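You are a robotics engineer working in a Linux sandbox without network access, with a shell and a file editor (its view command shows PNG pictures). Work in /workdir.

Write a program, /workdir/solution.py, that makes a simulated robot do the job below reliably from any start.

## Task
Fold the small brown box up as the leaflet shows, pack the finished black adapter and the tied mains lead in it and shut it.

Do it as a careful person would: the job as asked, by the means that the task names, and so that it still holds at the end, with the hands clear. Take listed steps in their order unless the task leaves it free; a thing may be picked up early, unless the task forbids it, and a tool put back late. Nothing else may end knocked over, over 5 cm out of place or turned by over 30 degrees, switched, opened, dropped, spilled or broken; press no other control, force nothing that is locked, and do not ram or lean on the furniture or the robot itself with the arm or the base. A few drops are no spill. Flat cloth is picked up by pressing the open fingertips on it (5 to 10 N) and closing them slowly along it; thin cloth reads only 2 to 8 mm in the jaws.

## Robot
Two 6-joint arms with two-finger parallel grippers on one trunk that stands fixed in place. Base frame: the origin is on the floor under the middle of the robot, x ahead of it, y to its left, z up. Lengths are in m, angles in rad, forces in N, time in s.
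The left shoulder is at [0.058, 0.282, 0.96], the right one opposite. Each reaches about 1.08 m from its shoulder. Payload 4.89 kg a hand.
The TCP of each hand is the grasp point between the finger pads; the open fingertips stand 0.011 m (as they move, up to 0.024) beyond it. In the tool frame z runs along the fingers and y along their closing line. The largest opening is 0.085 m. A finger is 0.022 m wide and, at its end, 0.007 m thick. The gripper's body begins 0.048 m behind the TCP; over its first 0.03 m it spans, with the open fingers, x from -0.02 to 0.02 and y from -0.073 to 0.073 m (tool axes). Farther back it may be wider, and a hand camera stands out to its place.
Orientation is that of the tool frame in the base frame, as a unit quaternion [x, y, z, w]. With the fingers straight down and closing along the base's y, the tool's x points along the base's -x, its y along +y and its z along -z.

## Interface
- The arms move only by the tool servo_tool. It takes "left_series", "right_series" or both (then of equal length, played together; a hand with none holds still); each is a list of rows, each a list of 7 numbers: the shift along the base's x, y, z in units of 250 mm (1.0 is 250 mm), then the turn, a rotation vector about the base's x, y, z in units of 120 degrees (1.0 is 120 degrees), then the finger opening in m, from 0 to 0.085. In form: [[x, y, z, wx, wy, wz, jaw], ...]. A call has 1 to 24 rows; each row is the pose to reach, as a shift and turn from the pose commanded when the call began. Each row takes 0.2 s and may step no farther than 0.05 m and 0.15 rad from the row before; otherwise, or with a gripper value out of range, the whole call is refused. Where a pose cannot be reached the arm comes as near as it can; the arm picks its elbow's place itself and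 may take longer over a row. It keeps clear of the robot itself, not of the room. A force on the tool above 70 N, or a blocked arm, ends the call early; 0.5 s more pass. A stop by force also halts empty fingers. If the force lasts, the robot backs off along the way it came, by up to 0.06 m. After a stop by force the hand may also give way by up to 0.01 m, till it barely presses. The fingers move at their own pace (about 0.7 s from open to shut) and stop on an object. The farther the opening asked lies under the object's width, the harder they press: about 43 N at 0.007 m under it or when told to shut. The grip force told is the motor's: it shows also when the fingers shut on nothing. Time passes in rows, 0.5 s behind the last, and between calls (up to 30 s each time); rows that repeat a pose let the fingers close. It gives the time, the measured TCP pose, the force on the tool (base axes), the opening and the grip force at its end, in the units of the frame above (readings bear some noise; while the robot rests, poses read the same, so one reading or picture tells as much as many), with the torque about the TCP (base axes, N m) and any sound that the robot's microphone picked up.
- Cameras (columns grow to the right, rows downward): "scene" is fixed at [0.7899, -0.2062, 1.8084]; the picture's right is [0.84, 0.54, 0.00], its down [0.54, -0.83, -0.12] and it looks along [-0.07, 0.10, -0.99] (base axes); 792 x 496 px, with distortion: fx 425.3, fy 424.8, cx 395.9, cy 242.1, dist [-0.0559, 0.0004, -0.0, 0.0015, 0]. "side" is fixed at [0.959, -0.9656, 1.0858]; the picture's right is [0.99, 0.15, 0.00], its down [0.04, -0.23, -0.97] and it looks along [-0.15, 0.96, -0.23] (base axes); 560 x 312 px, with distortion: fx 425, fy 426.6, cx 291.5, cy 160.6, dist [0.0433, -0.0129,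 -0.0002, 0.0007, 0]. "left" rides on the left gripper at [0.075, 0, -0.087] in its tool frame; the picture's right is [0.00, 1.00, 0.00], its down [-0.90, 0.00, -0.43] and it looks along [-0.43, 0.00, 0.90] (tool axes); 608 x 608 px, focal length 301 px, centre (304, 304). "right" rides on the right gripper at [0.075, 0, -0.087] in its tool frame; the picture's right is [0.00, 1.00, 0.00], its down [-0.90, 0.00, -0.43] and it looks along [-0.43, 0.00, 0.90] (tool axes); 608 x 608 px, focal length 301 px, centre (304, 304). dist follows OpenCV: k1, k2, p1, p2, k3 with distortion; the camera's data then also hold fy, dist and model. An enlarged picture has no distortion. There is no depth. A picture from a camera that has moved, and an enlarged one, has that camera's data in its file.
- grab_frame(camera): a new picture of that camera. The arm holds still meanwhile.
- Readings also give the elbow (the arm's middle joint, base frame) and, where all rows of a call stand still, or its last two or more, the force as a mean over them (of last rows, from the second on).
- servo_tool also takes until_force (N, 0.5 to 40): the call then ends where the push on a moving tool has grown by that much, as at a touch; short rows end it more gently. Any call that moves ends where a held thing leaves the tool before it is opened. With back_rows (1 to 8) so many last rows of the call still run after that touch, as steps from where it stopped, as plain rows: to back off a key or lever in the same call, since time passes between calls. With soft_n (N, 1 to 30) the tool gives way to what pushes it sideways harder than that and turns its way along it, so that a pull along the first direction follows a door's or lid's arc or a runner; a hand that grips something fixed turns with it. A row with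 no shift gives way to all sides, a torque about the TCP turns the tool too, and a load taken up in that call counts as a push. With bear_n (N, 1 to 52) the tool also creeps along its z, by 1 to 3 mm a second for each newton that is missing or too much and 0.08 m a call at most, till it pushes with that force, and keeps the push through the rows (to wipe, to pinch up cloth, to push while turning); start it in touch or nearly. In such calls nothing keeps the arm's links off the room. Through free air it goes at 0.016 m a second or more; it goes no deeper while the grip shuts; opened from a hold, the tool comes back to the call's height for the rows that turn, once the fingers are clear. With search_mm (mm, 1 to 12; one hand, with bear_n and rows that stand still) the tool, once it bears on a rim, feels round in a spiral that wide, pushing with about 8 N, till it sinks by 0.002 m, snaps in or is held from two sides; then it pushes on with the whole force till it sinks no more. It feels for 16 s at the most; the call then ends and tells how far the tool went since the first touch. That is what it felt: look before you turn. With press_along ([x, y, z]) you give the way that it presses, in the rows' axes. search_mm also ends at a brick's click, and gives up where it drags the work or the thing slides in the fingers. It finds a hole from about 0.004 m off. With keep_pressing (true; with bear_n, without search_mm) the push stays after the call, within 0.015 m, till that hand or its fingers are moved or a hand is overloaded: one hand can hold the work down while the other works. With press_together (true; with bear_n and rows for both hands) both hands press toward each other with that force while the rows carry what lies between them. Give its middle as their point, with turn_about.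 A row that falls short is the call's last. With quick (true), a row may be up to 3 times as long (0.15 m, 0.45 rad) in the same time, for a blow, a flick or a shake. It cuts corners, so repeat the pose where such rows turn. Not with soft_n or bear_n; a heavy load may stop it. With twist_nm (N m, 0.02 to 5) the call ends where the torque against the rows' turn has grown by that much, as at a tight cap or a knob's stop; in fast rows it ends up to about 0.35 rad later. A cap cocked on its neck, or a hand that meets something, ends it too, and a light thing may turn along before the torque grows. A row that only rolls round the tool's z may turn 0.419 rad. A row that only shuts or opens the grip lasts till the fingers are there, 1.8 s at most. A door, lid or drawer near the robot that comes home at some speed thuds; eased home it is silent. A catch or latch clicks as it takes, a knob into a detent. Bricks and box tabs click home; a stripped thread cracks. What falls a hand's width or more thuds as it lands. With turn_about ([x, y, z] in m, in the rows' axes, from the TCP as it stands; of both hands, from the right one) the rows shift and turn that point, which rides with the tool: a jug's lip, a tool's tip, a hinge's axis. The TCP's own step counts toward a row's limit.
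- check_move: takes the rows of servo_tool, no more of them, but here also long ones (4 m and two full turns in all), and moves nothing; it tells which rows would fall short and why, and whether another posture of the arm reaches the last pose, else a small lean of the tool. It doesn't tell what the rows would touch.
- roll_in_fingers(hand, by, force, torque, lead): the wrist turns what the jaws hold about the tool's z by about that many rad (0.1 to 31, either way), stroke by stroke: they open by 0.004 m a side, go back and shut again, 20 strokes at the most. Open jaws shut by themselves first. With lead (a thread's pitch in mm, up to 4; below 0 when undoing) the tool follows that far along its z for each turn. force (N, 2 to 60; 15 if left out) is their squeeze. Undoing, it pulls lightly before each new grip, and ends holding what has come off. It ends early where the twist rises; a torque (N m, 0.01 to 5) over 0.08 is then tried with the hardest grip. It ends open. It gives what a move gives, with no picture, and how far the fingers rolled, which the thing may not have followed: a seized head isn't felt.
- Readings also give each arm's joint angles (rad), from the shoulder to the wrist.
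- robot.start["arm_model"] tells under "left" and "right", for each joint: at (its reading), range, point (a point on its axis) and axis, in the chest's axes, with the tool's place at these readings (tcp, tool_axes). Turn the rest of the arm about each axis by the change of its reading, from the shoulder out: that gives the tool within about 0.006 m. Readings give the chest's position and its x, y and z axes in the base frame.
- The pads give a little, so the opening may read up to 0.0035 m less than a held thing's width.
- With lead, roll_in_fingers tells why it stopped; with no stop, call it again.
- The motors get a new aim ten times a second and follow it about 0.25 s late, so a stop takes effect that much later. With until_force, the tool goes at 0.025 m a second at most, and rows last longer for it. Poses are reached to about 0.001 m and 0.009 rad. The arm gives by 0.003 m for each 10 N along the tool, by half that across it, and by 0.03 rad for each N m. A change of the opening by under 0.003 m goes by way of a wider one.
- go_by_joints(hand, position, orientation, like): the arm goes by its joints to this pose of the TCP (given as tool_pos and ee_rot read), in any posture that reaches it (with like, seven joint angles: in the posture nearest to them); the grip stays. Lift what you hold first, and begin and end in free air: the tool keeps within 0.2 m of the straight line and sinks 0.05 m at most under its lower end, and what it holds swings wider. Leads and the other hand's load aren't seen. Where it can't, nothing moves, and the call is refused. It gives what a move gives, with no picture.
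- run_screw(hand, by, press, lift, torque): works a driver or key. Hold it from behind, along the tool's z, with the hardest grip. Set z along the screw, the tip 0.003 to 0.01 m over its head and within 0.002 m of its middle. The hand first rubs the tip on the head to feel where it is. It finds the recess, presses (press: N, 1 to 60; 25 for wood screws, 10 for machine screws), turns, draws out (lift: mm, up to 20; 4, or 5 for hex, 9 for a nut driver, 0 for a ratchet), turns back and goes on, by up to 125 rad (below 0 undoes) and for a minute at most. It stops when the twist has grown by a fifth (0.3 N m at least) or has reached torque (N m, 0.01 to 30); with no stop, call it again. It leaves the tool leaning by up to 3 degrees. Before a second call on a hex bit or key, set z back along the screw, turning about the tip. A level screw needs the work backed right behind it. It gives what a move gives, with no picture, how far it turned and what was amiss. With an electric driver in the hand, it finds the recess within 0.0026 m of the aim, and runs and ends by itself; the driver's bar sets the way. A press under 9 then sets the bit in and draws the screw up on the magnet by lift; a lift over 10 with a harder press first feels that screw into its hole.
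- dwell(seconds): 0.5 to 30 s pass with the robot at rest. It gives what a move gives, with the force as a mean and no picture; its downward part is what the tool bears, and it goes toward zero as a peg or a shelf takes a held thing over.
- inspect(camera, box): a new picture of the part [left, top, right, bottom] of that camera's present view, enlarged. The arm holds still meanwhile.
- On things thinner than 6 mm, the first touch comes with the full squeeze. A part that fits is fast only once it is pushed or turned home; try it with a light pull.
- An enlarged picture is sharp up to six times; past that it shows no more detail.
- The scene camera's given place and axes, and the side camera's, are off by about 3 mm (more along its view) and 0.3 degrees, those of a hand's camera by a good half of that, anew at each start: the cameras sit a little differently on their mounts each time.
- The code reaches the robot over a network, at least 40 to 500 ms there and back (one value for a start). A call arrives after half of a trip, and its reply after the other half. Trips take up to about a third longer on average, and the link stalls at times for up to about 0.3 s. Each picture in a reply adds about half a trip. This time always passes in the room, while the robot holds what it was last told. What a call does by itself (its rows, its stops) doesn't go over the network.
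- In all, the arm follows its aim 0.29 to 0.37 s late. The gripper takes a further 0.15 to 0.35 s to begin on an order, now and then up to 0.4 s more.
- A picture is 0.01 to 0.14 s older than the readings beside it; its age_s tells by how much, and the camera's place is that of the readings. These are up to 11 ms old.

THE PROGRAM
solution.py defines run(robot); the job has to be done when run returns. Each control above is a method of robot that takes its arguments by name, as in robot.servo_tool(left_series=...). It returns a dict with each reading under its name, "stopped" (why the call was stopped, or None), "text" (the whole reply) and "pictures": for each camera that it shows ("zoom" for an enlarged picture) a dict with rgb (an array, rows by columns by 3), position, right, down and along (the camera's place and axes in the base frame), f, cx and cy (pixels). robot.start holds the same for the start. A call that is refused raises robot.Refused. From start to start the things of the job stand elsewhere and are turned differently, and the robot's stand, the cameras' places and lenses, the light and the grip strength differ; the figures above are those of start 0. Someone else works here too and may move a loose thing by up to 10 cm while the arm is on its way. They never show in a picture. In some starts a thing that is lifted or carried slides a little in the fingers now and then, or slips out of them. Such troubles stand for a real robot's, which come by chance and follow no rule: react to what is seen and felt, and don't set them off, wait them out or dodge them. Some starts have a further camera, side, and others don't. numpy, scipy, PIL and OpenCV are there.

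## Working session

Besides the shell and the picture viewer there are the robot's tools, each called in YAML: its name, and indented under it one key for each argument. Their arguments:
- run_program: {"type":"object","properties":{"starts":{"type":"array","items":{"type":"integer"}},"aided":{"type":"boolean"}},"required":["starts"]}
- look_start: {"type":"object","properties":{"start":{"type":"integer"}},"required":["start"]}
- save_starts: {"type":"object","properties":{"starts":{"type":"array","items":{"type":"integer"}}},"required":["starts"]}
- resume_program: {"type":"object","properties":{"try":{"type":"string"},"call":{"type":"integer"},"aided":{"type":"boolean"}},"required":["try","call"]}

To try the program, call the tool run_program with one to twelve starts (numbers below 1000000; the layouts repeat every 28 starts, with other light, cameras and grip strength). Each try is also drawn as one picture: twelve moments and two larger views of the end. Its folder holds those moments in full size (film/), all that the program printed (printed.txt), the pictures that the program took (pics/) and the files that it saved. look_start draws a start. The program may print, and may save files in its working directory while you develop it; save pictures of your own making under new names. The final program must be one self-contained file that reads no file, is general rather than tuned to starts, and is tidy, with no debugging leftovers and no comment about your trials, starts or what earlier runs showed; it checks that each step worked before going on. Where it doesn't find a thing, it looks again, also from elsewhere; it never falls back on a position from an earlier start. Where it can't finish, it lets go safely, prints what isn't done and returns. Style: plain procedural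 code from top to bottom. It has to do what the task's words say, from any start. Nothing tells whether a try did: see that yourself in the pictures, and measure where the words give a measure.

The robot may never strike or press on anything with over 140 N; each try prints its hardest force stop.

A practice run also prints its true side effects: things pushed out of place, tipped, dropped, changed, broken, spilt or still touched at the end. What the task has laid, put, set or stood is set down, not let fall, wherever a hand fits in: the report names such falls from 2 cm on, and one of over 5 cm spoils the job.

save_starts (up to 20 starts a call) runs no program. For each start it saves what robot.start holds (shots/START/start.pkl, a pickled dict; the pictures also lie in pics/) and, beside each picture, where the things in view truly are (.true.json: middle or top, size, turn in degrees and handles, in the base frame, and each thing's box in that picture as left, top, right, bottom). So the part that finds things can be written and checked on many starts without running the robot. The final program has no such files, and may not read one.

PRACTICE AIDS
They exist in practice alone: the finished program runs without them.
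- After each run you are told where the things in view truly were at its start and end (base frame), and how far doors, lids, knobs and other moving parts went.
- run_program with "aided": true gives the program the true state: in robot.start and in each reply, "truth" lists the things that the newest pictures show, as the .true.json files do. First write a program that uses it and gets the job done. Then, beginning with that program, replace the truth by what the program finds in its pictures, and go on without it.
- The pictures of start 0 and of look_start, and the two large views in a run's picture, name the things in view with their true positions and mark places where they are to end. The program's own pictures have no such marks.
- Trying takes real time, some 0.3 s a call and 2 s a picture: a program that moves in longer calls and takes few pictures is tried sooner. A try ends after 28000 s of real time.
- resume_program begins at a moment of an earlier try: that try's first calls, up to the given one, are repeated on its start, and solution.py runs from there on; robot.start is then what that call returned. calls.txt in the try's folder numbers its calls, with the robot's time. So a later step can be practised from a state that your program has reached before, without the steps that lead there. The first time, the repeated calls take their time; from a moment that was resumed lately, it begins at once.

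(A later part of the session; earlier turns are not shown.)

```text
truly, parts that move: small brown box left front ear turns from 90 (shut) to 0 (open) degrees: -0 at the start, -70 to 150.3 on the way, 89.6 at the end; small brown box right lid wing turns from 90 (shut) to 0 (open) degrees: 0 at the start, 0 to 154.5 on the way, 92.2 at the end; small brown box lid flap turns from 90 (shut) to 0 (open) degrees: -0 at the start, -0 to 125.9 on the way, 73.3 at the end; small brown box left side turns from 90 (shut) to 0 (open) degrees: -0 at the start, -0 to 160.6 on the way, 91.3 at the end; small brown box lid turns from 90 (shut) to 0 (open) degrees: -0 at the start, -0.7 to 14.1 on the way, 0.1 at the end; small brown box right back ear turns from 90 (shut) to 0 (open) degrees: 0 at the start, -68.2 to 150.1 on the way, 89.4 at the end; small brown box left back ear turns from 90 (shut) to 0 (open) degrees: 0 at the start, -69.9 to 149.7 on the way, 89.3 at the end; small brown box back wall turns from 90 (shut) to 0 (open) degrees: -0 at the start, -0.5 to 90.4 on the way, 28.3 at the end

start 21: the program ran to its end; ended at 831 s after 310 calls; force stops 0; side effects: none; picture: runs/037_start21/film.png
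truly, at the start (base frame, m): small brown box middle [0.689, -0.083, 0.741], turned 45.0 degrees; finished black adapter middle [0.848, -0.292, 0.764], turned -134.0 degrees; small brown box inside top [0.688, -0.082, 0.742], turned 45.0 degrees; tied mains lead middle [0.407, 0.106, 0.754], turned -109.0 degrees; small brown box right lid wing middle [0.633, 0.117, 0.741], turned to 0.0 degrees (shut 90.0, open 0.0); small brown box lid flap middle [0.505, 0.1, 0.741], turned to -0.0 degrees (shut 90.0, open 0.0); small brown box left side middle [0.608, -0.164, 0.741], turned to -0.0 degrees (shut 90.0, open 0.0); leaflet middle [0.835, 0.144, 0.883], turned -43.0 degrees; small brown box left front ear middle [0.672, -0.226, 0.741], turned to -0.0 degrees (shut 90.0, open 0.0); small brown box lid middle [0.563, 0.042, 0.741], turned to -0.0 degrees (shut 90.0, open 0.0); small brown box left back ear middle [0.545, -0.101, 0.741], turned to 0.0 degrees (shut 90.0, open 0.0); small brown box right back ear middle [0.705, 0.061, 0.741], turned to 0.0 degrees (shut 90.0, open 0.0); small brown box back wall middle [0.624, -0.019, 0.741], turned to -0.0 degrees (shut 90.0, open 0.0); small brown box left lid wing middle [0.488, -0.03, 0.741], turned to 0.0 degrees (shut 90.0, open 0.0); small brown box front wall middle [0.753, -0.146, 0.741], turned to -0.0 degrees (shut 90.0, open 0.0); small brown box wall top middle [0.774, -0.168, 0.741], turned to -0.0 degrees (shut 90.0, open 0.0)
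truly, at the end (base frame, m): small brown box middle [0.678, -0.084, 0.741], turned 36.0 degrees; finished black adapter middle [0.684, -0.103, 0.765], turned -55.0 degrees; small brown box inside top [0.678, -0.083, 0.742], turned 36.0 degrees; tied mains lead middle [0.41, 0.105, 0.754], turned -107.0 degrees; small brown box lid flap middle [0.558, 0.081, 0.854], turned to 71.0 degrees (shut 90.0, open 0.0); small brown box right lid wing middle [0.654, 0.087, 0.82], turned to 92.6 degrees (shut 90.0, open 0.0); small brown box left lid wing middle [0.522, -0.01, 0.82], turned to 90.6 degrees (shut 90.0, open 0.0); small brown box lid middle [0.584, 0.045, 0.801], turned to 0.2 degrees (shut 90.0, open 0.0); small brown box wall top middle [0.714, -0.133, 0.797], turned to 87.3 degrees (shut 90.0, open 0.0); small brown box right front ear middle [0.759, -0.099, 0.768], turned to 89.6 degrees (shut 90.0, open 0.0); small brown box front wall middle [0.715, -0.134, 0.769], turned to 89.5 degrees (shut 90.0, open 0.0); small brown box inner wall middle [0.712, -0.13, 0.77], turned to 91.9 degrees (shut 90.0, open 0.0); small brown box left front ear middle [0.668, -0.166, 0.768], turned to 89.6 degrees (shut 90.0, open 0.0); small brown box right side middle [0.747, -0.034, 0.769], turned to 91.3 degrees (shut 90.0, open 0.0); small brown box left side middle [0.609, -0.135, 0.769], turned to 90.9 degrees (shut 90.0, open 0.0); small brown box back wall middle [0.627, -0.015, 0.755], turned to 31.3 degrees (shut 90.0, open 0.0)
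truly, parts that move: small brown box right lid wing turns from 90 (shut) to 0 (open) degrees: 0 at the start, 0 to 155.3 on the way, 92.6 at the end; small brown box lid flap turns from 90 (shut) to 0 (open) degrees: -0 at the start, -0 to 125.7 on the way, 71 at the end; small brown box left side turns from 90 (shut) to 0 (open) degrees: -0 at the start, -0 to 159.7 on the way, 90.9 at the end; small brown box left front ear turns from 90 (shut) to 0 (open) degrees: -0 at the start, -66.9 to 150.2 on the way, 89.6 at the end; small brown box lid turns from 90 (shut) to 0 (open) degrees: -0 at the start, -1.6 to 14.6 on the way, 0.2 at the end; small brown box left back ear turns from 90 (shut) to 0 (open) degrees: 0 at the start, -66.8 to 149 on the way, 88.7 at the end; small brown box right back ear turns from 90 (shut) to 0 (open) degrees: 0 at the start, -70.6 to 148.9 on the way, 88.7 at the end; small brown box back wall turns from 90 (shut) to 0 (open) degrees: -0 at the start, -0.1 to 90.4 on the way, 31.3 at the end

start 22: the program ran to its end; ended at 795 s after 292 calls; force stops 0; side effects: none; picture: runs/037_start22/film.png
truly, at the start (base frame, m): small brown box middle [0.711, -0.068, 0.741], turned 74.0 degrees; finished black adapter middle [0.953, -0.16, 0.764], turned -179.0 degrees; small brown box inside top [0.71, -0.068, 0.742], turned 74.0 degrees; tied mains lead middle [0.381, 0.196, 0.754], turned 143.0 degrees; line lamp switch rocker middle [0.767, 0.343, 1.193], turned to 7.0 degrees (shut -7.0, open 7.0); leaflet middle [0.76, 0.217, 0.883], turned -41.0 degrees; small brown box left back ear middle [0.595, -0.154, 0.741], turned to 0.0 degrees (shut 90.0, open 0.0); small brown box left side middle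 [0.68, -0.178, 0.741], turned to -0.0 degrees (shut 90.0, open 0.0); small brown box left lid wing middle [0.51, -0.119, 0.741], turned to 0.0 degrees (shut 90.0, open 0.0); small brown box right back ear middle [0.656, 0.065, 0.741], turned to 0.0 degrees (shut 90.0, open 0.0); small brown box left front ear middle [0.766, -0.202, 0.741], turned to -0.0 degrees (shut 90.0, open 0.0); small brown box back wall middle [0.624, -0.044, 0.741], turned to -0.0 degrees (shut 90.0, open 0.0); small brown box right lid wing middle [0.566, 0.08, 0.741], turned to 0.0 degrees (shut 90.0, open 0.0); small brown box right side middle [0.742, 0.041, 0.741], turned to -0.0 degrees (shut 90.0, open 0.0); small brown box lid middle [0.541, -0.021, 0.741], turned to -0.0 degrees (shut 90.0, open 0.0); small brown box front wall middle [0.798, -0.093, 0.741], turned to -0.0 degrees (shut 90.0, open 0.0)
truly, at the end (base frame, m): small brown box middle [0.674, -0.087, 0.741], turned 34.0 degrees; finished black adapter middle [0.679, -0.105, 0.765], turned -60.0 degrees; small brown box inside top [0.673, -0.086, 0.742], turned 34.0 degrees; tied mains lead middle [0.387, 0.201, 0.754], turned 133.0 degrees; small brown box lid flap middle [0.556, 0.087, 0.845], turned to 73.7 degrees (shut 90.0, open 0.0); small brown box right lid wing middle [0.653, 0.088, 0.814], turned to 92.3 degrees (shut 90.0, open 0.0); small brown box wall top middle [0.708, -0.136, 0.797], turned to 87.5 degrees (shut 90.0, open 0.0); small brown box left lid wing middle [0.518, -0.003, 0.814], turned to 92.7 degrees (shut 90.0, open 0.0); small brown box lid middle [0.582, 0.048, 0.795], turned to 0.1 degrees (shut 90.0, open 0.0); small brown box right front ear middle [0.754, -0.105, 0.768], turned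 to 89.6 degrees (shut 90.0, open 0.0); line lamp switch rocker middle [0.767, 0.343, 1.193], turned to 7.0 degrees (shut -7.0, open 7.0); small brown box front wall middle [0.709, -0.138, 0.769], turned to 89.5 degrees (shut 90.0, open 0.0); small brown box inner wall middle [0.706, -0.134, 0.77], turned to 91.8 degrees (shut 90.0, open 0.0); leaflet middle [0.761, 0.218, 0.883], turned -41.0 degrees; small brown box left front ear middle [0.661, -0.168, 0.768], turned to 89.6 degrees (shut 90.0, open 0.0); small brown box right side middle [0.744, -0.039, 0.769], turned to 91.2 degrees (shut 90.0, open 0.0)
truly, parts that move: line lamp switch rocker turns from -7 (shut) to 7 (open) degrees: 7 at the start, 7 to 7 on the way, 7 at the end; small brown box left back ear turns from 90 (shut) to 0 (open) degrees: 0 at the start, -71.9 to 150.1 on the way, 89.5 at the end; small brown box left side turns from 90 (shut) to 0 (open) degrees: -0 at the start, -0 to 161.2 on the way, 91.1 at the end; small brown box left lid wing turns from 90 (shut) to 0 (open) degrees: 0 at the start, 0 to 155.4 on the way, 92.7 at the end; small brown box right back ear turns from 90 (shut) to 0 (open) degrees: 0 at the start, -71.7 to 150.2 on the way, 89.5 at the end; small brown box left front ear turns from 90 (shut) to 0 (open) degrees: -0 at the start, -71.9 to 150 on the way, 89.6 at the end; small brown box back wall turns from 90 (shut) to 0 (open) degrees: -0 at the start, -0.7 to 90.4 on the way, 27.8 at the end; small brown box right lid wing turns from 90 (shut) to 0 (open) degrees: 0 at the start, 0 to 154.8 on the way, 92.3 at the end

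start 24: the program ran to its end; ended at 148 s after 74 calls; force stops 0; side effects: none; picture: runs/037_start24/film.png
truly, at the start (base frame, m): small brown box middle [0.762, -0.037, 0.741], turned 42.0 degrees; finished black adapter middle [0.972, -0.209, 0.764], turned 168.0 degrees; small brown box inside top [0.761, -0.036, 0.742], turned 42.0 degrees; tied mains lead middle [0.526, 0.219, 0.754], turned -91.0 degrees; line lamp switch rocker middle [0.838, 0.343, 1.193], turned to 7.0 degrees (shut -7.0, open 7.0); small brown box lid flap middle [0.588, 0.155, 0.741], turned to -0.0 degrees (shut 90.0, open 0.0); small brown box right lid wing middle [0.718, 0.166, 0.741], turned to 0.0 degrees (shut 90.0, open 0.0); small brown box lid middle [0.643, 0.094, 0.741], turned to -0.0 degrees (shut 90.0, open 0.0); small brown box left front ear middle [0.737, -0.18, 0.741], turned to -0.0 degrees (shut 90.0, open 0.0); small brown box left side middle [0.677, -0.114, 0.741], turned to -0.0 degrees (shut 90.0, open 0.0); small brown box right back ear middle [0.787, 0.105, 0.741], turned to 0.0 degrees (shut 90.0, open 0.0); small brown box left lid wing middle [0.564, 0.027, 0.741], turned to 0.0 degrees (shut 90.0, open 0.0); small brown box back wall middle [0.701, 0.03, 0.741], turned to -0.0 degrees (shut 90.0, open 0.0); small brown box left back ear middle [0.618, -0.047, 0.741], turned to 0.0 degrees (shut 90.0, open 0.0); small brown box front wall middle [0.822, -0.104, 0.741], turned to -0.0 degrees (shut 90.0, open 0.0); small brown box wall top middle [0.843, -0.127, 0.741], turned to -0.0 degrees (shut 90.0, open 0.0)
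truly, at the end (base frame, m): small brown box middle [0.763, -0.036, 0.741], turned 42.0 degrees; finished black adapter middle [0.972, -0.209, 0.764], turned 168.0 degrees; small brown box inside top [0.762, -0.035, 0.742], turned 42.0 degrees; tied mains lead middle [0.531, 0.219, 0.754], turned -90.0 degrees; small brown box left front ear middle [0.743, -0.166, 0.771], turned to -40.9 degrees (shut 90.0, open 0.0); line lamp switch rocker middle [0.838, 0.343, 1.193], turned to 7.0 degrees (shut -7.0, open 7.0); small brown box lid flap middle [0.588, 0.155, 0.741], turned to 0.0 degrees (shut 90.0, open 0.0); small brown box inner wall middle [0.865, -0.147, 0.741], turned to -0.0 degrees (shut 90.0, open 0.0); small brown box wall top middle [0.845, -0.125, 0.741], turned to -0.0 degrees (shut 90.0, open 0.0); small brown box lid middle [0.644, 0.094, 0.741], turned to -0.1 degrees (shut 90.0, open 0.0); small brown box front wall middle [0.824, -0.103, 0.741], turned to -0.0 degrees (shut 90.0, open 0.0); small brown box left side middle [0.702, -0.092, 0.769], turned to 95.8 degrees (shut 90.0, open 0.0); small brown box right lid wing middle [0.718, 0.166, 0.741], turned to -0.0 degrees (shut 90.0, open 0.0); small brown box left lid wing middle [0.565, 0.027, 0.741], turned to 0.0 degrees (shut 90.0, open 0.0); small brown box left back ear middle [0.632, -0.045, 0.771], turned to -41.0 degrees (shut 90.0, open 0.0); small brown box back wall middle [0.702, 0.03, 0.741], turned to 0.1 degrees (shut 90.0, open 0.0)
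truly, parts that move: line lamp switch rocker turns from -7 (shut) to 7 (open) degrees: 7 at the start, 7 to 7 on the way, 7 at the end; small brown box lid flap turns from 90 (shut) to 0 (open) degrees: -0 at the start, -0 to -0 on the way, 0 at the end; small brown box right lid wing turns from 90 (shut) to 0 (open) degrees: 0 at the start, 0 to 0 on the way, -0 at the end; small brown box lid turns from 90 (shut) to 0 (open) degrees: -0 at the start, -0.1 to -0 on the way, -0.1 at the end; small brown box left front ear turns from 90 (shut) to 0 (open) degrees: -0 at the start, -72.9 to -0 on the way, -40.9 at the end; small brown box left side turns from 90 (shut) to 0 (open) degrees: -0 at the start, -0 to 161.5 on the way, 95.8 at the end; small brown box right back ear turns from 90 (shut) to 0 (open) degrees: 0 at the start, 0 to 0.1 on the way, 0.1 at the end; small brown box left lid wing turns from 90 (shut) to 0 (open) degrees: 0 at the start, 0 to 0 on the way, 0 at the end

start 25: the program ran to its end; ended at 489 s after 191 calls; force stops 0; side effects: none; picture: runs/037_start25/film.png
truly, at the start (base frame, m): small brown box middle [0.719, -0.045, 0.741], turned 44.0 degrees; finished black adapter middle [0.902, -0.282, 0.764], turned 179.0 degrees; small brown box inside top [0.718, -0.044, 0.742], turned 44.0 degrees; tied mains lead middle [0.407, 0.11, 0.754], turned 133.0 degrees; small brown box lid flap middle [0.541, 0.143, 0.741], turned to -0.0 degrees (shut 90.0, open 0.0); small brown box lid middle [0.597, 0.083, 0.741], turned to -0.0 degrees (shut 90.0, open 0.0); small brown box left lid wing middle [0.52, 0.015, 0.741], turned to 0.0 degrees (shut 90.0, open 0.0); small brown box right lid wing middle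 [0.67, 0.157, 0.741], turned to 0.0 degrees (shut 90.0, open 0.0); small brown box back wall middle [0.657, 0.021, 0.741], turned to -0.0 degrees (shut 90.0, open 0.0); leaflet middle [0.802, 0.211, 0.883], turned -43.0 degrees; small brown box left back ear middle [0.575, -0.058, 0.741], turned to 0.0 degrees (shut 90.0, open 0.0); small brown box left front ear middle [0.698, -0.188, 0.741], turned to -0.0 degrees (shut 90.0, open 0.0); small brown box right back ear middle [0.74, 0.098, 0.741], turned to 0.0 degrees (shut 90.0, open 0.0); line lamp switch rocker middle [0.767, 0.343, 1.193], turned to 7.0 degrees (shut -7.0, open 7.0); small brown box left side middle [0.636, -0.123, 0.741], turned to -0.0 degrees (shut 90.0, open 0.0); small brown box right side middle [0.802, 0.034, 0.741], turned to -0.0 degrees (shut 90.0, open 0.0)
truly, at the end (base frame, m): small brown box middle [0.671, -0.086, 0.741], turned 36.0 degrees; finished black adapter middle [0.902, -0.282, 0.764], turned 179.0 degrees; small brown box inside top [0.67, -0.085, 0.742], turned 36.0 degrees; tied mains lead middle [0.416, 0.116, 0.754], turned 126.0 degrees; small brown box wall top middle [0.706, -0.135, 0.797], turned to 88.1 degrees (shut 90.0, open 0.0); small brown box right front ear middle [0.751, -0.102, 0.768], turned to 89.6 degrees (shut 90.0, open 0.0); line lamp switch rocker middle [0.767, 0.343, 1.193], turned to 7.0 degrees (shut -7.0, open 7.0); small brown box front wall middle [0.707, -0.136, 0.769], turned to 89.5 degrees (shut 90.0, open 0.0); small brown box inner wall middle [0.704, -0.132, 0.77], turned to 91.2 degrees (shut 90.0, open 0.0); small brown box lid flap middle [0.52, 0.125, 0.741], turned to 0.0 degrees (shut 90.0, open 0.0); small brown box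 left front ear middle [0.66, -0.167, 0.768], turned to 89.6 degrees (shut 90.0, open 0.0); small brown box right side middle [0.74, -0.036, 0.769], turned to 91.1 degrees (shut 90.0, open 0.0); small brown box lid middle [0.568, 0.058, 0.741], turned to -0.2 degrees (shut 90.0, open 0.0); small brown box right lid wing middle [0.65, 0.121, 0.741], turned to 0.1 degrees (shut 90.0, open 0.0); leaflet middle [0.802, 0.211, 0.883], turned -43.0 degrees; small brown box left lid wing middle [0.482, 0.0, 0.741], turned to 0.0 degrees (shut 90.0, open 0.0)
truly, parts that move: small brown box lid flap turns from 90 (shut) to 0 (open) degrees: -0 at the start, -0 to -0 on the way, 0 at the end; small brown box lid turns from 90 (shut) to 0 (open) degrees: -0 at the start, -0.2 to 0.1 on the way, -0.2 at the end; small brown box left lid wing turns from 90 (shut) to 0 (open) degrees: 0 at the start, 0 to 0 on the way, 0 at the end; small brown box right lid wing turns from 90 (shut) to 0 (open) degrees: 0 at the start, 0 to 0.1 on the way, 0.1 at the end; small brown box back wall turns from 90 (shut) to 0 (open) degrees: -0 at the start, -0.4 to 2.3 on the way, 0.2 at the end; small brown box left back ear turns from 90 (shut) to 0 (open) degrees: 0 at the start, -71.9 to 149.8 on the way, 89 at the end; small brown box left front ear turns from 90 (shut) to 0 (open) degrees: -0 at the start, -71.9 to 150.3 on the way, 89.6 at the end; small brown box right back ear turns from 90 (shut) to 0 (open) degrees: 0 at the start, -71.6 to 149.6 on the way, 88.9 at the end

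start 26: the program ran to its end; ended at 806 s after 297 calls; force stops 0; side effects: none; picture: runs/037_start26/film.png
truly, at the start (base frame, m): small brown box middle [0.618, -0.033, 0.741], turned -103.0 degrees; finished black adapter middle [0.812, -0.277, 0.764], turned -111.0 degrees; small brown box inside top [0.619, -0.033, 0.742], turned -103.0 degrees; tied mains lead middle [0.593, 0.303, 0.754], turned 0.0 degrees; small brown box right back ear middle [0.68, -0.163, 0.741], turned to 0.0 degrees (shut 90.0, open 0.0); small brown box right side middle [0.593, -0.144, 0.741], turned to -0.0 degrees (shut 90.0, open 0.0); small brown box left front ear middle [0.556, 0.098, 0.741], turned to -0.0 degrees (shut 90.0, open 0.0); small brown box right lid wing middle [0.771, -0.173, 0.741], turned to 0.0 degrees (shut 90.0, open 0.0); small brown box left side middle [0.643, 0.079, 0.741], turned to -0.0 degrees (shut 90.0, open 0.0); small brown box right front ear middle [0.506, -0.124, 0.741], turned to -0.0 degrees (shut 90.0, open 0.0); small brown box back wall middle [0.706, -0.052, 0.741], turned to -0.0 degrees (shut 90.0, open 0.0); small brown box left back ear middle [0.73, 0.059, 0.741], turned to 0.0 degrees (shut 90.0, open 0.0); small brown box lid middle [0.79, -0.071, 0.741], turned to -0.0 degrees (shut 90.0, open 0.0); small brown box front wall middle [0.53, -0.013, 0.741], turned to -0.0 degrees (shut 90.0, open 0.0); small brown box wall top middle [0.5, -0.006, 0.741], turned to -0.0 degrees (shut 90.0, open 0.0); leaflet middle [0.888, 0.117, 0.883], turned -49.0 degrees
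truly, at the end (base frame, m): small brown box middle [0.595, -0.014, 0.741], turned -134.0 degrees; finished black adapter middle [0.584, 0.005, 0.765], turned 137.0 degrees; small brown box inside top [0.596, -0.015, 0.742], turned -134.0 degrees; tied mains lead middle [0.519, 0.322, 0.754], turned 2.0 degrees; small brown box lid flap middle [0.745, -0.159, 0.848], turned to 73.2 degrees (shut 90.0, open 0.0); small brown box left lid wing middle [0.763, -0.063, 0.816], turned to 92.2 degrees (shut 90.0, open 0.0); small brown box lid middle [0.712, -0.127, 0.796], turned to 0.1 degrees (shut 90.0, open 0.0); small brown box wall top middle [0.552, 0.028, 0.797], turned to 87.2 degrees (shut 90.0, open 0.0); small brown box right lid wing middle [0.649, -0.181, 0.816], turned to 91.5 degrees (shut 90.0, open 0.0); small brown box left front ear middle [0.591, 0.068, 0.768], turned to 89.6 degrees (shut 90.0, open 0.0); small brown box front wall middle [0.55, 0.03, 0.769], turned to 89.5 degrees (shut 90.0, open 0.0); small brown box inner wall middle [0.554, 0.026, 0.77], turned to 92.0 degrees (shut 90.0, open 0.0); small brown box right front ear middle [0.513, -0.012, 0.768], turned to 89.6 degrees (shut 90.0, open 0.0); small brown box left side middle [0.655, 0.047, 0.769], turned to 91.3 degrees (shut 90.0, open 0.0); small brown box back wall middle [0.657, -0.074, 0.754], turned to 28.8 degrees (shut 90.0, open 0.0); small brown box left back ear middle [0.677, -0.016, 0.768], turned to 89.3 degrees (shut 90.0, open 0.0)
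truly, parts that move: small brown box right back ear turns from 90 (shut) to 0 (open) degrees: 0 at the start, -71.3 to 150.4 on the way, 89.5 at the end; small brown box right side turns from 90 (shut) to 0 (open) degrees: -0 at the start, -0 to 161 on the way, 91.2 at the end; small brown box left front ear turns from 90 (shut) to 0 (open) degrees: -0 at the start, -68.8 to 149.8 on the way, 89.6 at the end; small brown box right lid wing turns from 90 (shut) to 0 (open) degrees: 0 at the start, 0 to 153.5 on the way, 91.5 at the end; small brown box left side turns from 90 (shut) to 0 (open) degrees: -0 at the start, -0 to 160.3 on the way, 91.3 at the end; small brown box right front ear turns from 90 (shut) to 0 (open) degrees: -0 at the start, -71.4 to 150.1 on the way, 89.6 at the end; small brown box back wall turns from 90 (shut) to 0 (open) degrees: -0 at the start, -0.7 to 90.4 on the way, 28.8 at the end; small brown box left back ear turns from 90 (shut) to 0 (open) degrees: 0 at the start, -68.7 to 149.9 on the way, 89.3 at the end

start 27: the program ran to its end; ended at 841 s after 300 calls; force stops 0; side effects: none; picture: runs/037_start27/film.png
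truly, at the start (base frame, m): small brown box middle [0.703, 0.116, 0.741], turned 41.0 degrees; finished black adapter middle [0.972, -0.035, 0.764], turned 167.0 degrees; small brown box inside top [0.702, 0.117, 0.742], turned 41.0 degrees; tied mains lead middle [0.363, 0.252, 0.754], turned -18.0 degrees; line lamp switch rocker middle [0.767, 0.484, 1.193], turned to 7.0 degrees (shut -7.0, open 7.0); leaflet middle [0.85, 0.279, 0.883], turned -47.0 degrees; small brown box right lid wing middle [0.662, 0.32, 0.741], turned to 0.0 degrees (shut 90.0, open 0.0); small brown box right back ear middle [0.73, 0.258, 0.741], turned to 0.0 degrees (shut 90.0, open 0.0); small brown box lid middle [0.587, 0.249, 0.741], turned to -0.0 degrees (shut 90.0, open 0.0); small brown box lid flap middle [0.532, 0.311, 0.741], turned to -0.0 degrees (shut 90.0, open 0.0); small brown box back wall middle [0.644, 0.184, 0.741], turned to -0.0 degrees (shut 90.0, open 0.0); small brown box right side middle [0.789, 0.191, 0.741], turned to -0.0 degrees (shut 90.0, open 0.0); small brown box left front ear middle [0.676, -0.026, 0.741], turned to -0.0 degrees (shut 90.0, open 0.0); small brown box left lid wing middle [0.507, 0.184, 0.741], turned to 0.0 degrees (shut 90.0, open 0.0); small brown box left side middle [0.617, 0.041, 0.741], turned to -0.0 degrees (shut 90.0, open 0.0); small brown box right front ear middle [0.847, 0.124, 0.741], turned to -0.0 degrees (shut 90.0, open 0.0)
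truly, at the end (base frame, m): small brown box middle [0.721, 0.015, 0.741], turned 34.0 degrees; finished black adapter middle [0.729, -0.002, 0.765], turned -57.0 degrees; small brown box inside top [0.72, 0.016, 0.742], turned 34.0 degrees; tied mains lead middle [0.365, 0.259, 0.754], turned -18.0 degrees; small brown box lid flap middle [0.601, 0.189, 0.844], turned to 73.3 degrees (shut 90.0, open 0.0); small brown box wall top middle [0.755, -0.035, 0.797], turned to 87.5 degrees (shut 90.0, open 0.0); small brown box inner wall middle [0.753, -0.033, 0.77], turned to 91.8 degrees (shut 90.0, open 0.0); small brown box front wall middle [0.756, -0.037, 0.769], turned to 89.5 degrees (shut 90.0, open 0.0); small brown box right front ear middle [0.801, -0.003, 0.768], turned to 89.6 degrees (shut 90.0, open 0.0); small brown box left front ear middle [0.708, -0.067, 0.768], turned to 89.6 degrees (shut 90.0, open 0.0); line lamp switch rocker middle [0.767, 0.484, 1.193], turned to 7.0 degrees (shut -7.0, open 7.0); small brown box right side middle [0.791, 0.063, 0.769], turned to 91.3 degrees (shut 90.0, open 0.0); small brown box left side middle [0.65, -0.034, 0.769], turned to 91.2 degrees (shut 90.0, open 0.0); small brown box left lid wing middle [0.564, 0.098, 0.813], turned to 92.8 degrees (shut 90.0, open 0.0); small brown box right lid wing middle [0.699, 0.19, 0.813], turned to 92.8 degrees (shut 90.0, open 0.0); small brown box right back ear middle [0.733, 0.096, 0.768], turned to 89.1 degrees (shut 90.0, open 0.0)
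truly, parts that move: line lamp switch rocker turns from -7 (shut) to 7 (open) degrees: 7 at the start, 7 to 7 on the way, 7 at the end; small brown box right lid wing turns from 90 (shut) to 0 (open) degrees: 0 at the start, 0 to 155.7 on the way, 92.8 at the end; small brown box right back ear turns from 90 (shut) to 0 (open) degrees: 0 at the start, -73.6 to 149.5 on the way, 89.1 at the end; small brown box lid turns from 90 (shut) to 0 (open) degrees: -0 at the start, -0.7 to 14.3 on the way, 0.1 at the end; small brown box lid flap turns from 90 (shut) to 0 (open) degrees: -0 at the start, -0 to 124.9 on the way, 73.3 at the end; small brown box back wall turns from 90 (shut) to 0 (open) degrees: -0 at the start, -0.1 to 90.4 on the way, 27.2 at the end; small brown box right side turns from 90 (shut) to 0 (open) degrees: -0 at the start, -0 to 161.7 on the way, 91.3 at the end; small brown box left front ear turns from 90 (shut) to 0 (open) degrees: -0 at the start, -71.9 to 150.5 on the way, 89.6 at the end

start 2: the program ran to its end; ended at 767 s after 301 calls; force stops 0; side effects: none; picture: runs/037_start2/film.png
truly, at the start (base frame, m): small brown box middle [0.677, 0.073, 0.741], turned 82.0 degrees; finished black adapter middle [0.993, -0.192, 0.764], turned 74.0 degrees; small brown box inside top [0.676, 0.073, 0.742], turned 82.0 degrees; tied mains lead middle [0.561, 0.328, 0.754], turned 20.0 degrees; line lamp switch rocker middle [0.838, 0.413, 1.193], turned to 7.0 degrees (shut -7.0, open 7.0); small brown box left back ear middle [0.574, -0.028, 0.741], turned to 0.0 degrees (shut 90.0, open 0.0); small brown box left lid wing middle [0.485, -0.006, 0.741], turned to 0.0 degrees (shut 90.0, open 0.0); small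 brown box left side middle [0.662, -0.04, 0.741], turned to -0.0 degrees (shut 90.0, open 0.0); small brown box right back ear middle [0.604, 0.198, 0.741], turned to 0.0 degrees (shut 90.0, open 0.0); small brown box right lid wing middle [0.512, 0.199, 0.741], turned to 0.0 degrees (shut 90.0, open 0.0); small brown box right side middle [0.692, 0.186, 0.741], turned to -0.0 degrees (shut 90.0, open 0.0); small brown box left front ear middle [0.751, -0.051, 0.741], turned to -0.0 degrees (shut 90.0, open 0.0); small brown box back wall middle [0.588, 0.085, 0.741], turned to -0.0 degrees (shut 90.0, open 0.0); small brown box lid middle [0.502, 0.096, 0.741], turned to -0.0 degrees (shut 90.0, open 0.0); small brown box right front ear middle [0.78, 0.174, 0.741], turned to -0.0 degrees (shut 90.0, open 0.0); small brown box lid flap middle [0.421, 0.107, 0.741], turned to -0.0 degrees (shut 90.0, open 0.0)
truly, at the end (base frame, m): small brown box middle [0.72, -0.001, 0.741], turned 35.0 degrees; finished black adapter middle [0.726, -0.02, 0.765], turned -57.0 degrees; small brown box inside top [0.72, 0.0, 0.742], turned 35.0 degrees; tied mains lead middle [0.561, 0.328, 0.754], turned 20.0 degrees; small brown box lid flap middle [0.599, 0.17, 0.846], turned to 72.5 degrees (shut 90.0, open 0.0); small brown box right lid wing middle [0.696, 0.173, 0.815], turned to 92.9 degrees (shut 90.0, open 0.0); small brown box wall top middle [0.755, -0.05, 0.797], turned to 88.6 degrees (shut 90.0, open 0.0); small brown box lid middle [0.626, 0.132, 0.795], turned to 0.1 degrees (shut 90.0, open 0.0); small brown box left lid wing middle [0.563, 0.079, 0.815], turned to 91.1 degrees (shut 90.0, open 0.0); small brown box front wall middle [0.757, -0.052, 0.769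], turned to 89.5 degrees (shut 90.0, open 0.0); small brown box inner wall middle [0.754, -0.048, 0.769], turned to 90.7 degrees (shut 90.0, open 0.0); line lamp switch rocker middle [0.838, 0.413, 1.193], turned to 7.0 degrees (shut -7.0, open 7.0); small brown box right front ear middle [0.801, -0.017, 0.768], turned to 89.6 degrees (shut 90.0, open 0.0); small brown box left front ear middle [0.709, -0.082, 0.768], turned to 89.6 degrees (shut 90.0, open 0.0); small brown box right side middle [0.79, 0.048, 0.769], turned to 91.3 degrees (shut 90.0, open 0.0); small brown box left side middle [0.651, -0.05, 0.769], turned to 91.3 degrees (shut 90.0, open 0.0)
truly, parts that move: line lamp switch rocker turns from -7 (shut) to 7 (open) degrees: 7 at the start, 7 to 7 on the way, 7 at the end; small brown box left back ear turns from 90 (shut) to 0 (open) degrees: 0 at the start, -72.3 to 150 on the way, 89.3 at the end; small brown box left lid wing turns from 90 (shut) to 0 (open) degrees: 0 at the start, 0 to 153.4 on the way, 91.1 at the end; small brown box left side turns from 90 (shut) to 0 (open) degrees: -0 at the start, -0 to 161.3 on the way, 91.3 at the end; small brown box right back ear turns from 90 (shut) to 0 (open) degrees: 0 at the start, -71.3 to 149.9 on the way, 89.2 at the end; small brown box right lid wing turns from 90 (shut) to 0 (open) degrees: 0 at the start, 0 to 155.8 on the way, 92.9 at the end; small brown box right side turns from 90 (shut) to 0 (open) degrees: -0 at the start, -0 to 160.9 on the way, 91.3 at the end; small brown box left front ear turns from 90 (shut) to 0 (open) degrees: -0 at the start, -72.2 to 150.2 on the way, 89.6 at the end
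```

```bash
cd /workdir && ls && cat parts/70_carrying.py && cat b.sh sm.sh
```

```text
__pycache__
b.sh
dev.py
ed.py
geo.py
lay.py
lg.sh
mk.sh
mont.py
off.py
parts
pics
rs.py
runs
shots
sm.sh
solution.py
src
start0
t1.py
t2.py
t3.py
t4.py
t5.py
t6.py
t7.py
t8.py
v
# ---------------------------------------------------------------- carrying the adapter and the lead

def ways_to_carry(name, places):
    """The ways to take a thing from where it lies to one of some places."""
    if name not in job.things:
        return
    for place, hand, camera in product(places, hands_by_nearness(job.things[name]), (0, 180)):
        grip, put = grip_pose(name, job.things[name], camera), grip_pose(name, place, camera)
        yield SimpleNamespace(hand=hand, poses=[hover_pose(grip), with_jaw(grip, grip[1] + 25), put, hover_pose(put)],
                              hold=None, grip=grip, put=put)


def rake_nearer(name, distance):
    """Reach over a thing with leaning fingers, and draw it toward the shoulder."""
    frame = job.things[name]
    hand = hands_by_nearness(frame)[0]
    line = shift(*frame[:3, 3]) @ turn("z", heading(job.shoulder[hand] - frame[:3, 3]))
    along, across = np.abs(polar(1, within(line, frame)[2]))
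    behind = -1 / max(along / THINGS[name].ends[1], 2 * across / THINGS[name].width)
    rakes = ([hand_pose(line, (x, 0, 17), camera, lean, jaw=25) for x in (behind - gap, behind + distance)]
             for gap in (50, 35, 20) for lean in (25, 35, 45, 55) for camera in (165, 195))
    start, end = choose(SimpleNamespace(hand=hand, poses=poses, hold=None) for poses in rakes).poses
    travel({hand: start, OTHER[hand]: resting_pose(OTHER[hand], [start, end])})
    move(hand, raised(end, lower_until_touch(hand, start, 4, 0) + 1), step=12)
    move(hand, (shift(*-20 * line[:3, 0]) @ job.aim[hand][0], 25))


def draw_within_reach(name):
    """See to it that an upright hand can reach a thing."""
    for _ in range(3):
        if name not in job.things:
            raise Setback(f"the {name} was not found")
        room = max(map(room_of, ways_to_carry(name, [job.things[name]])))
        if room > 5 or is_over_floor(job.things[name]):
            return
        rake_nearer(name, 10 - room)
        survey()


def pick_up(name, places):
    """Grip a thing so that it can be put at one of some places; gives the way chosen."""
    for _ in range(4):
        way = choose(ways_to_carry(name, places))
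        hand, hover = way.hand, way.poses[0]
        travel({hand: hover, OTHER[hand]: resting_pose(OTHER[hand], way.poses)})
        if not look_closely(name, hand, job.things[name]):
            raise Setback(f"the {name} is no longer where it was")
        way = choose(ways_to_carry(name, places))
        if (way.hand == hand and np.linalg.norm((way.grip[0] - hover[0])[:2, 3]) < 20
                and np.linalg.norm(turn_between(way.grip[0], hover[0])) < 20):
            break
    else:
        raise Setback(f"the {name} keeps changing its place")
    grip = way.poses[1]
    move(hand, with_jaw(hover_pose(grip), grip[1]), raised(grip, 85 if is_over_floor(grip[0]) else 50))
    height = lower_until_touch(hand, grip, 6, 0)
    if height > 6 and not is_over_floor(grip[0]):
        raise Setback(f"the fingers met something on their way down to the {name}")
    move(hand, with_jaw(raised(grip, height + 4 if height > 6 else 0), 0), rest=4)
    if abs(measured_pose(hand)[1] - THINGS[name].grip_width) > 5:
        raise Setback(f"the fingers did not close on the {name}")
    job.load = name
    return way


def set_down(hand, put):
    """Carry the load over a pose, lower it till it stands, and open; tells whether it got down there.

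    It may have slid down in the fingers, and then stands that much sooner."""
    travel({hand: with_jaw(put, 0)})
    thing = THINGS[job.load]
    if lower_until_touch(hand, with_jaw(put, 0), 4, 4) > thing.height - thing.grip_height:
        return False
    job.load = None
    set_jaw(hand, put[1] + 7)
    move(hand, (job.aim[hand][0] @ shift(z=-75), job.aim[hand][1]), step=20)
    return True


def take_to(name, places):
    """Move a thing to one of some places; if it meets something there, put it back."""
    way = pick_up(name, places)
    if not set_down(way.hand, way.put):
        set_down(way.hand, way.grip)
        raise Setback(f"the {name} met something on its way down")
    job.things[name] = way.put[0] @ np.linalg.inv(way.grip[0]) @ job.things[name]


def places_in_box(name, box):
    """The adapter goes in the middle and is then slid forward; the lead is leant in behind it."""
    lane = shift(0, 4, CARD) if name == "adapter" else shift(0, 37, CARD + 2) @ turn("x", -14)
    return [box @ lane @ turn("z", yaw) @ shift(-sum(THINGS[name].ends) / 2) for yaw in (0, 180)]


def ways_to_pack(name, box):
    """The nearer hand needs room only at the box, since it can draw the thing within its reach."""
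    for way in ways_to_carry(name, places_in_box(name, box)):
        if way.hand == hands_by_nearness(job.things[name])[0]:
            del way.poses[:2]
        yield way


def middle_in_box(name):
    """Where a thing's middle is in the box frame, and how far it is turned from lengthwise."""
    x, y, yaw = within(job.box, job.things[name] @ shift(sum(THINGS[name].ends) / 2))
    return x, y, wrap(yaw, 180)


def lies_in_lane(name, foremost, hindmost):
    """Whether a thing lies along the box between two depths, clear of where the wings come down."""
    x, y, yaw = middle_in_box(name)
    return abs(x) < 19 and foremost < y < hindmost and abs(yaw) < 14


def slide_adapter_forward():
    x = within(job.box, job.things["adapter"])[0]
    way = choose(SimpleNamespace(hand=hand, hold=None, poses=[hand_pose(job.box, (x, y, z), camera)
                                                              for y, z in ((48, 24), (22, 24), (26, 95), (48, 150))])
                 for hand, camera in product((job.hand_at[FRONT], job.hand_at[BACK]), (job.near, job.near + 180)))
    travel({way.hand: way.poses[0], OTHER[way.hand]: resting_pose(OTHER[way.hand], way.poses)})
    if lower_until_touch(way.hand, way.poses[0], 5, 0) > 6:
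        raise Setback("the fingers found no gap behind the adapter")
    move(way.hand, way.poses[1], step=5)
    move(way.hand, way.poses[2])


def pack(name, _way):
    """Put a thing in the box, unless it is there already, and look whether it lies where it should."""
    if name == "lead" or not lies_in_lane(name, -25, 12):
        take_to(name, places_in_box(name, job.box))
        survey(things=())
    if name == "adapter" and lies_in_lane(name, -25, 12):
        slide_adapter_forward()
    if hover_and_look(name, job.things[name]) and lies_in_lane(name, *THINGS[name].lane):
        job.packed.add(name)


#!/bin/bash
# dev build: parts 1-8 + given run + spy
cat parts/[1-8]*.py ${1:--} dev.py > solution.py; python3 -m py_compile solution.py
#!/bin/bash
# summary of runs NNN
date +%T
for d in /workdir/runs/$1*; do echo "== $(basename $d)"; python3 - $d/log.txt ${2:-170} <<'P'
import sys,re
W=int(sys.argv[2]); o=''
for l in open(sys.argv[1]).read().split('\n'):
    if l.startswith('   .') or not l or ('left the tool' in l and re.search('turn_ear|roll_front|stand_lid',l)): continue
    if l.startswith('S'):
        m=re.match(r'S (NOTSEEN)? ([\d.]+) \[(.*?)\](.*)',l)
        if m:
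            e=max(abs(float(x)) for x in m[3].split()); fs=re.findall(r'(\w+)=(-?\d+)\((-?\d+)\)',m[4])
            t=(' NOTSEEN' if m[1] else '')+(' a%s'%m[2] if float(m[2])<0.85 else '')+(' e%.1f'%e if e>1.2 and o else '')
            t+=''.join(' %s=%s(%s)'%f if abs(int(f[1])-int(f[2]))>7 else ' %s%s'%f[:2] if k==0 else '' for k,f in enumerate(fs)); o+=t or '.'
        else: o+=' '+' '.join(l.split()[1:2])
    elif l.startswith('D'): o+=';'
    elif l.startswith('   !') and 'click' in l: o+=' <%s>'%l.split('heard: ')[1]
    elif l.startswith('C'): o+=' C'+l[2]+('-' if 'False' in l else '+')+re.sub(r'\.| (?= )|(?<=\[) +','',l[l.find('['):] if '[' in l else '')
    elif l[0] in 'TB' and l[1]==' ': o+=' '+re.sub(r'\.| (?= )|(?<=\[) +','',l)
    elif l.startswith(('  File','    ','Traceback')): pass
    else: o+='\n'+(l if l.startswith('TB') else l[:W])+'\n'
print(o.replace('\n\n','\n').rstrip())
P
done
```

```bash
cd /workdir && ./sm.sh 037 | grep -v 'did not close' | head -120; grep -n "THINGS" -A4 parts/40_vision.py | head -40
```

```text
21:46:54
== 037_start18
.. RS96; B slid to [200 -30 12]. LS96; LS92; RS91; LS92; RS91; FW48 IW=12(1); <click, click> FW90; BW33; BW2; Cl+[-0 -1 -0]
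 LW0 Cl+[-1 -1 -0]
 LW0 Cl+[-1 -2 -0]
 LW0 Cl+[-0 -3 -3]
 LW0
P Stopped: could not fold up the left wing. Not done: fold up the left wing, fold up the right wing, fold up the flap, stand the lid up, pack the adapter, pack the lead,
== 037_start19
.. Cl+[-0 -2 -1] RS95; Cl+[0 -2 -1]
 LS0 Cl+[1 -2 -0]
 LS0 Cl+[-0 -2 -3]
 LS0 Cl+[0 -2 -0]
 LS0
P Stopped: could not fold up the left side. Not done: fold up the left side, turn in the left front ear, turn in the right front ear, turn in the left back ear, turn in t
== 037_start2
.. LS96; B slid to [160 30 -12]. RS95; LS92; RS92; LS92; RS92; FW48 IW=12(1); <click, click> FW90; BW32; BW2; LW91; RW93; e1.6 FL76; BW28;. Ca+[-2 -2 -0]
   ! 235 643 set_down>travel  r [ 11.3 -190. 48.2] F[ 0.1 -1.6 -1.9] j0.1  stopped in row 8 (right hand): the held thing left the tool; the commanded pose is now the meas
P Trouble as I tried to pack the adapter: stopped in row 8 (right hand): the held thing left the tool; the commanded pose is now the measured one
. Ca+[-0 -2 3] T adapter [10 4 -0]. Ca+[-0 -1 2].; Cl+[-1 1 -0]
. Cl+[-1 -0 -0]
. Cl+[-0 -1 -0]
. Cl+[-2 0 -0]
.
P Stopped: could not pack the lead. Not done: pack the lead, shut the lid.
== 037_start20
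.. LS95; B slid to [170 0 -12]. RS95; LS91; RS92; LS91; RS92; Ca+[-1 0 -2] T adapter [115 -280 13]. FW48 IW=12(2); <click, click> FW90 WT=87(95); e1.3 BW33; e1.4 BW1; LW92; RW92; FL74; BW28; Ca+[-1 -2 2] T adapter [10 4 -0] e1.3 Ca+[-1 0 -2].; Cl+[-2 -5 -7]
 e1.5 Cl+[-2 -3 -3]
. Cl+[-1 -3 -3]
. Cl+[-1 -2 -3]
.
P Stopped: could not pack the lead. Not done: pack the lead, shut the lid.
== 037_start21
.. LS95; RS95; LS92; RS92; LS91; RS91; Ca+[-1 -0 -1] T adapter [-68 -311 -90]. FW48 IW=13(2); B slid to [170 0 -12] IW=12(3) Ca+[-1 -1 -1] T adapter [ 91 -312 -78] IW=12(3) <click, click> FW90; BW32; BW2; a0.84 LW91; RW93; FL74; BW31; Ca+[-2 -0 -4] T adapter [10 4 0]. Ca+[-2 -1 -2].; Cl+[-0 1 2]
. Cl+[-1 -0 -1]
. Cl+[0 1 -1]
. Cl+[0 -0 -1]
 e1.9
P Stopped: could not pack the lead. Not done: pack the lead, shut the lid.
== 037_start22
.. LS96; RS96; LS91; RS90; LS91; RS91; B slid to [170 0 -12]. FW48 IW=11(2); <click, click> FW90; BW33; BW1; LW93; RW92; e1.5 FL74; e1.7 BW28; e1.4 Ca+[-1 -0 1] T adapter [10 4 -0] e2.2 Ca+[-2 -1 -2] e1.4; Cl+[-1 -3 -1]
 e1.9 Cl+[-2 -2 -3]
 e2.4 Cl+[-2 -3 -3]
 e1.8 Cl+[-1 -2 -3]
 e1.6
P Stopped: could not pack the lead. Not done: pack the lead, shut the lid.
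== 037_start24
.. LS96; Cl+[-0 1 1]
 RS0 Cl+[-0 2 1]
 RS0 Cl+[-1 1 1]
 RS0 Cl+[1 1 1]
 RS0
P Stopped: could not fold up the right side. Not done: fold up the right side, turn in the left front ear, turn in the right front ear, turn in the left back ear, turn in
== 037_start25
.. Ca+[-0 0 -2] LS96; Cl+[-1 -2 -1]
 RS0 B slid to [170 0 -12]. RS96; LS91; RS92; LS91; RS91; FW47 IW=12(2); <click, click> FW90; Cl+[-1 -3 -3]
 BW0 Cl+[-1 -2 -1]
 BW0 Cl+[-1 -2 -3]
 BW0 Cl+[-1 -2 -1]
 BW0
P Stopped: could not raise the back wall. Not done: raise the back wall, lay the lid back, fold up the left wing, fold up the right wing, fold up the flap, stand the lid
== 037_start26
.. LS95; RS96; LS92; RS91; LS92; RS91; FW47;
   ! 119 347 f>roll_front_wall  l [ -1.4 -173.1 66.1] F[ 0.2 -0.2 0.1] j30.3  left hand out of reach, approached as far as the arm can: row 2 (row 2: the arm would meet t
 <click, click> FW90 WT=87(95); Ca+[-1 0 -2] T adapter [255 264 56]. B slid to [160 -0 180]. BW33; BW1; LW92; RW92; e2.0 FL75; BW29; Ca+[-0 0 -2] T adapter [10 4 0]. Ca+[-1 0 -1].; Cl+[-2 -1 0]
. Cl+[-2 1 0]
. Cl+[-2 0 0]
. Cl+[-1 -0 0]
.
P Stopped: could not pack the lead. Not done: pack the lead, shut the lid.
== 037_start27
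.. LS96; B slid to [160 -60 -12]. RS96; LS92; RS91; LS91; RS92; FW48; <click, click> e1.4 FW90; BW33; BW1; LW93; RW93; WT=88(97); WT=88(97); WT=88(97) Ca+[-2 -1 -0]
   ! 235 696 set_down>travel  r [ 45.9 -129.8 104.2] F[-0.7 -0.7 -1.3] j0.0  stopped in row 9 (right hand): the held thing left the tool; the commanded pose is now the me
P Trouble as I tried to pack the adapter: stopped in row 9 (right hand): the held thing left the tool; the commanded pose is now the measured one
 WT=88(97) Ca+[-2 -1 -0] T adapter [10 4 0] WT=88(97) Ca+[-0 -2 1] WT=88(97); Cl+[-2 1 -0]
 WT=88(97) Cl+[-2 2 -0]
 WT=88(98) Cl+[-2 2 -0]
 WT=88(98) Cl+[-1 1 -0]
 WT=88(98)
P Stopped: could not pack the lead. Not done: pack the lead, shut the lid.
239:THINGS = {
240-    "adapter": SimpleNamespace(
241-        ends=(-71, 52), width=58, height=47, grip_width=58, grip_height=14, lane=(-25, -8), marks_at=38.5,
242-        marks=[(rectangle(-52, 52, -28, 28), -0.12), (rectangle(-41, 33, -26, -7), -0.25),
243-               (np.array([(-8, -27), (2.5, -27), (-0.9, 28), (-4.7, 28)]), 0.25),
--
254:    thing = THINGS[name]
255-    places = carry(job.bench, points + (0, 0, thing.marks_at))
256-    light, shown = from_above([view], [cv2.GaussianBlur(view.rgb.mean(axis=2), (0, 0), 0.6)], places)
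257-    depth, aside, _ = np.moveaxis(carry(np.linalg.inv(job.leaflet), places), 2, 0)
258-    shown &= (points[..., 0] > 0) & ((depth < -12) | (abs(aside) > LEAFLET_WIDTH / 2 + 15))
```

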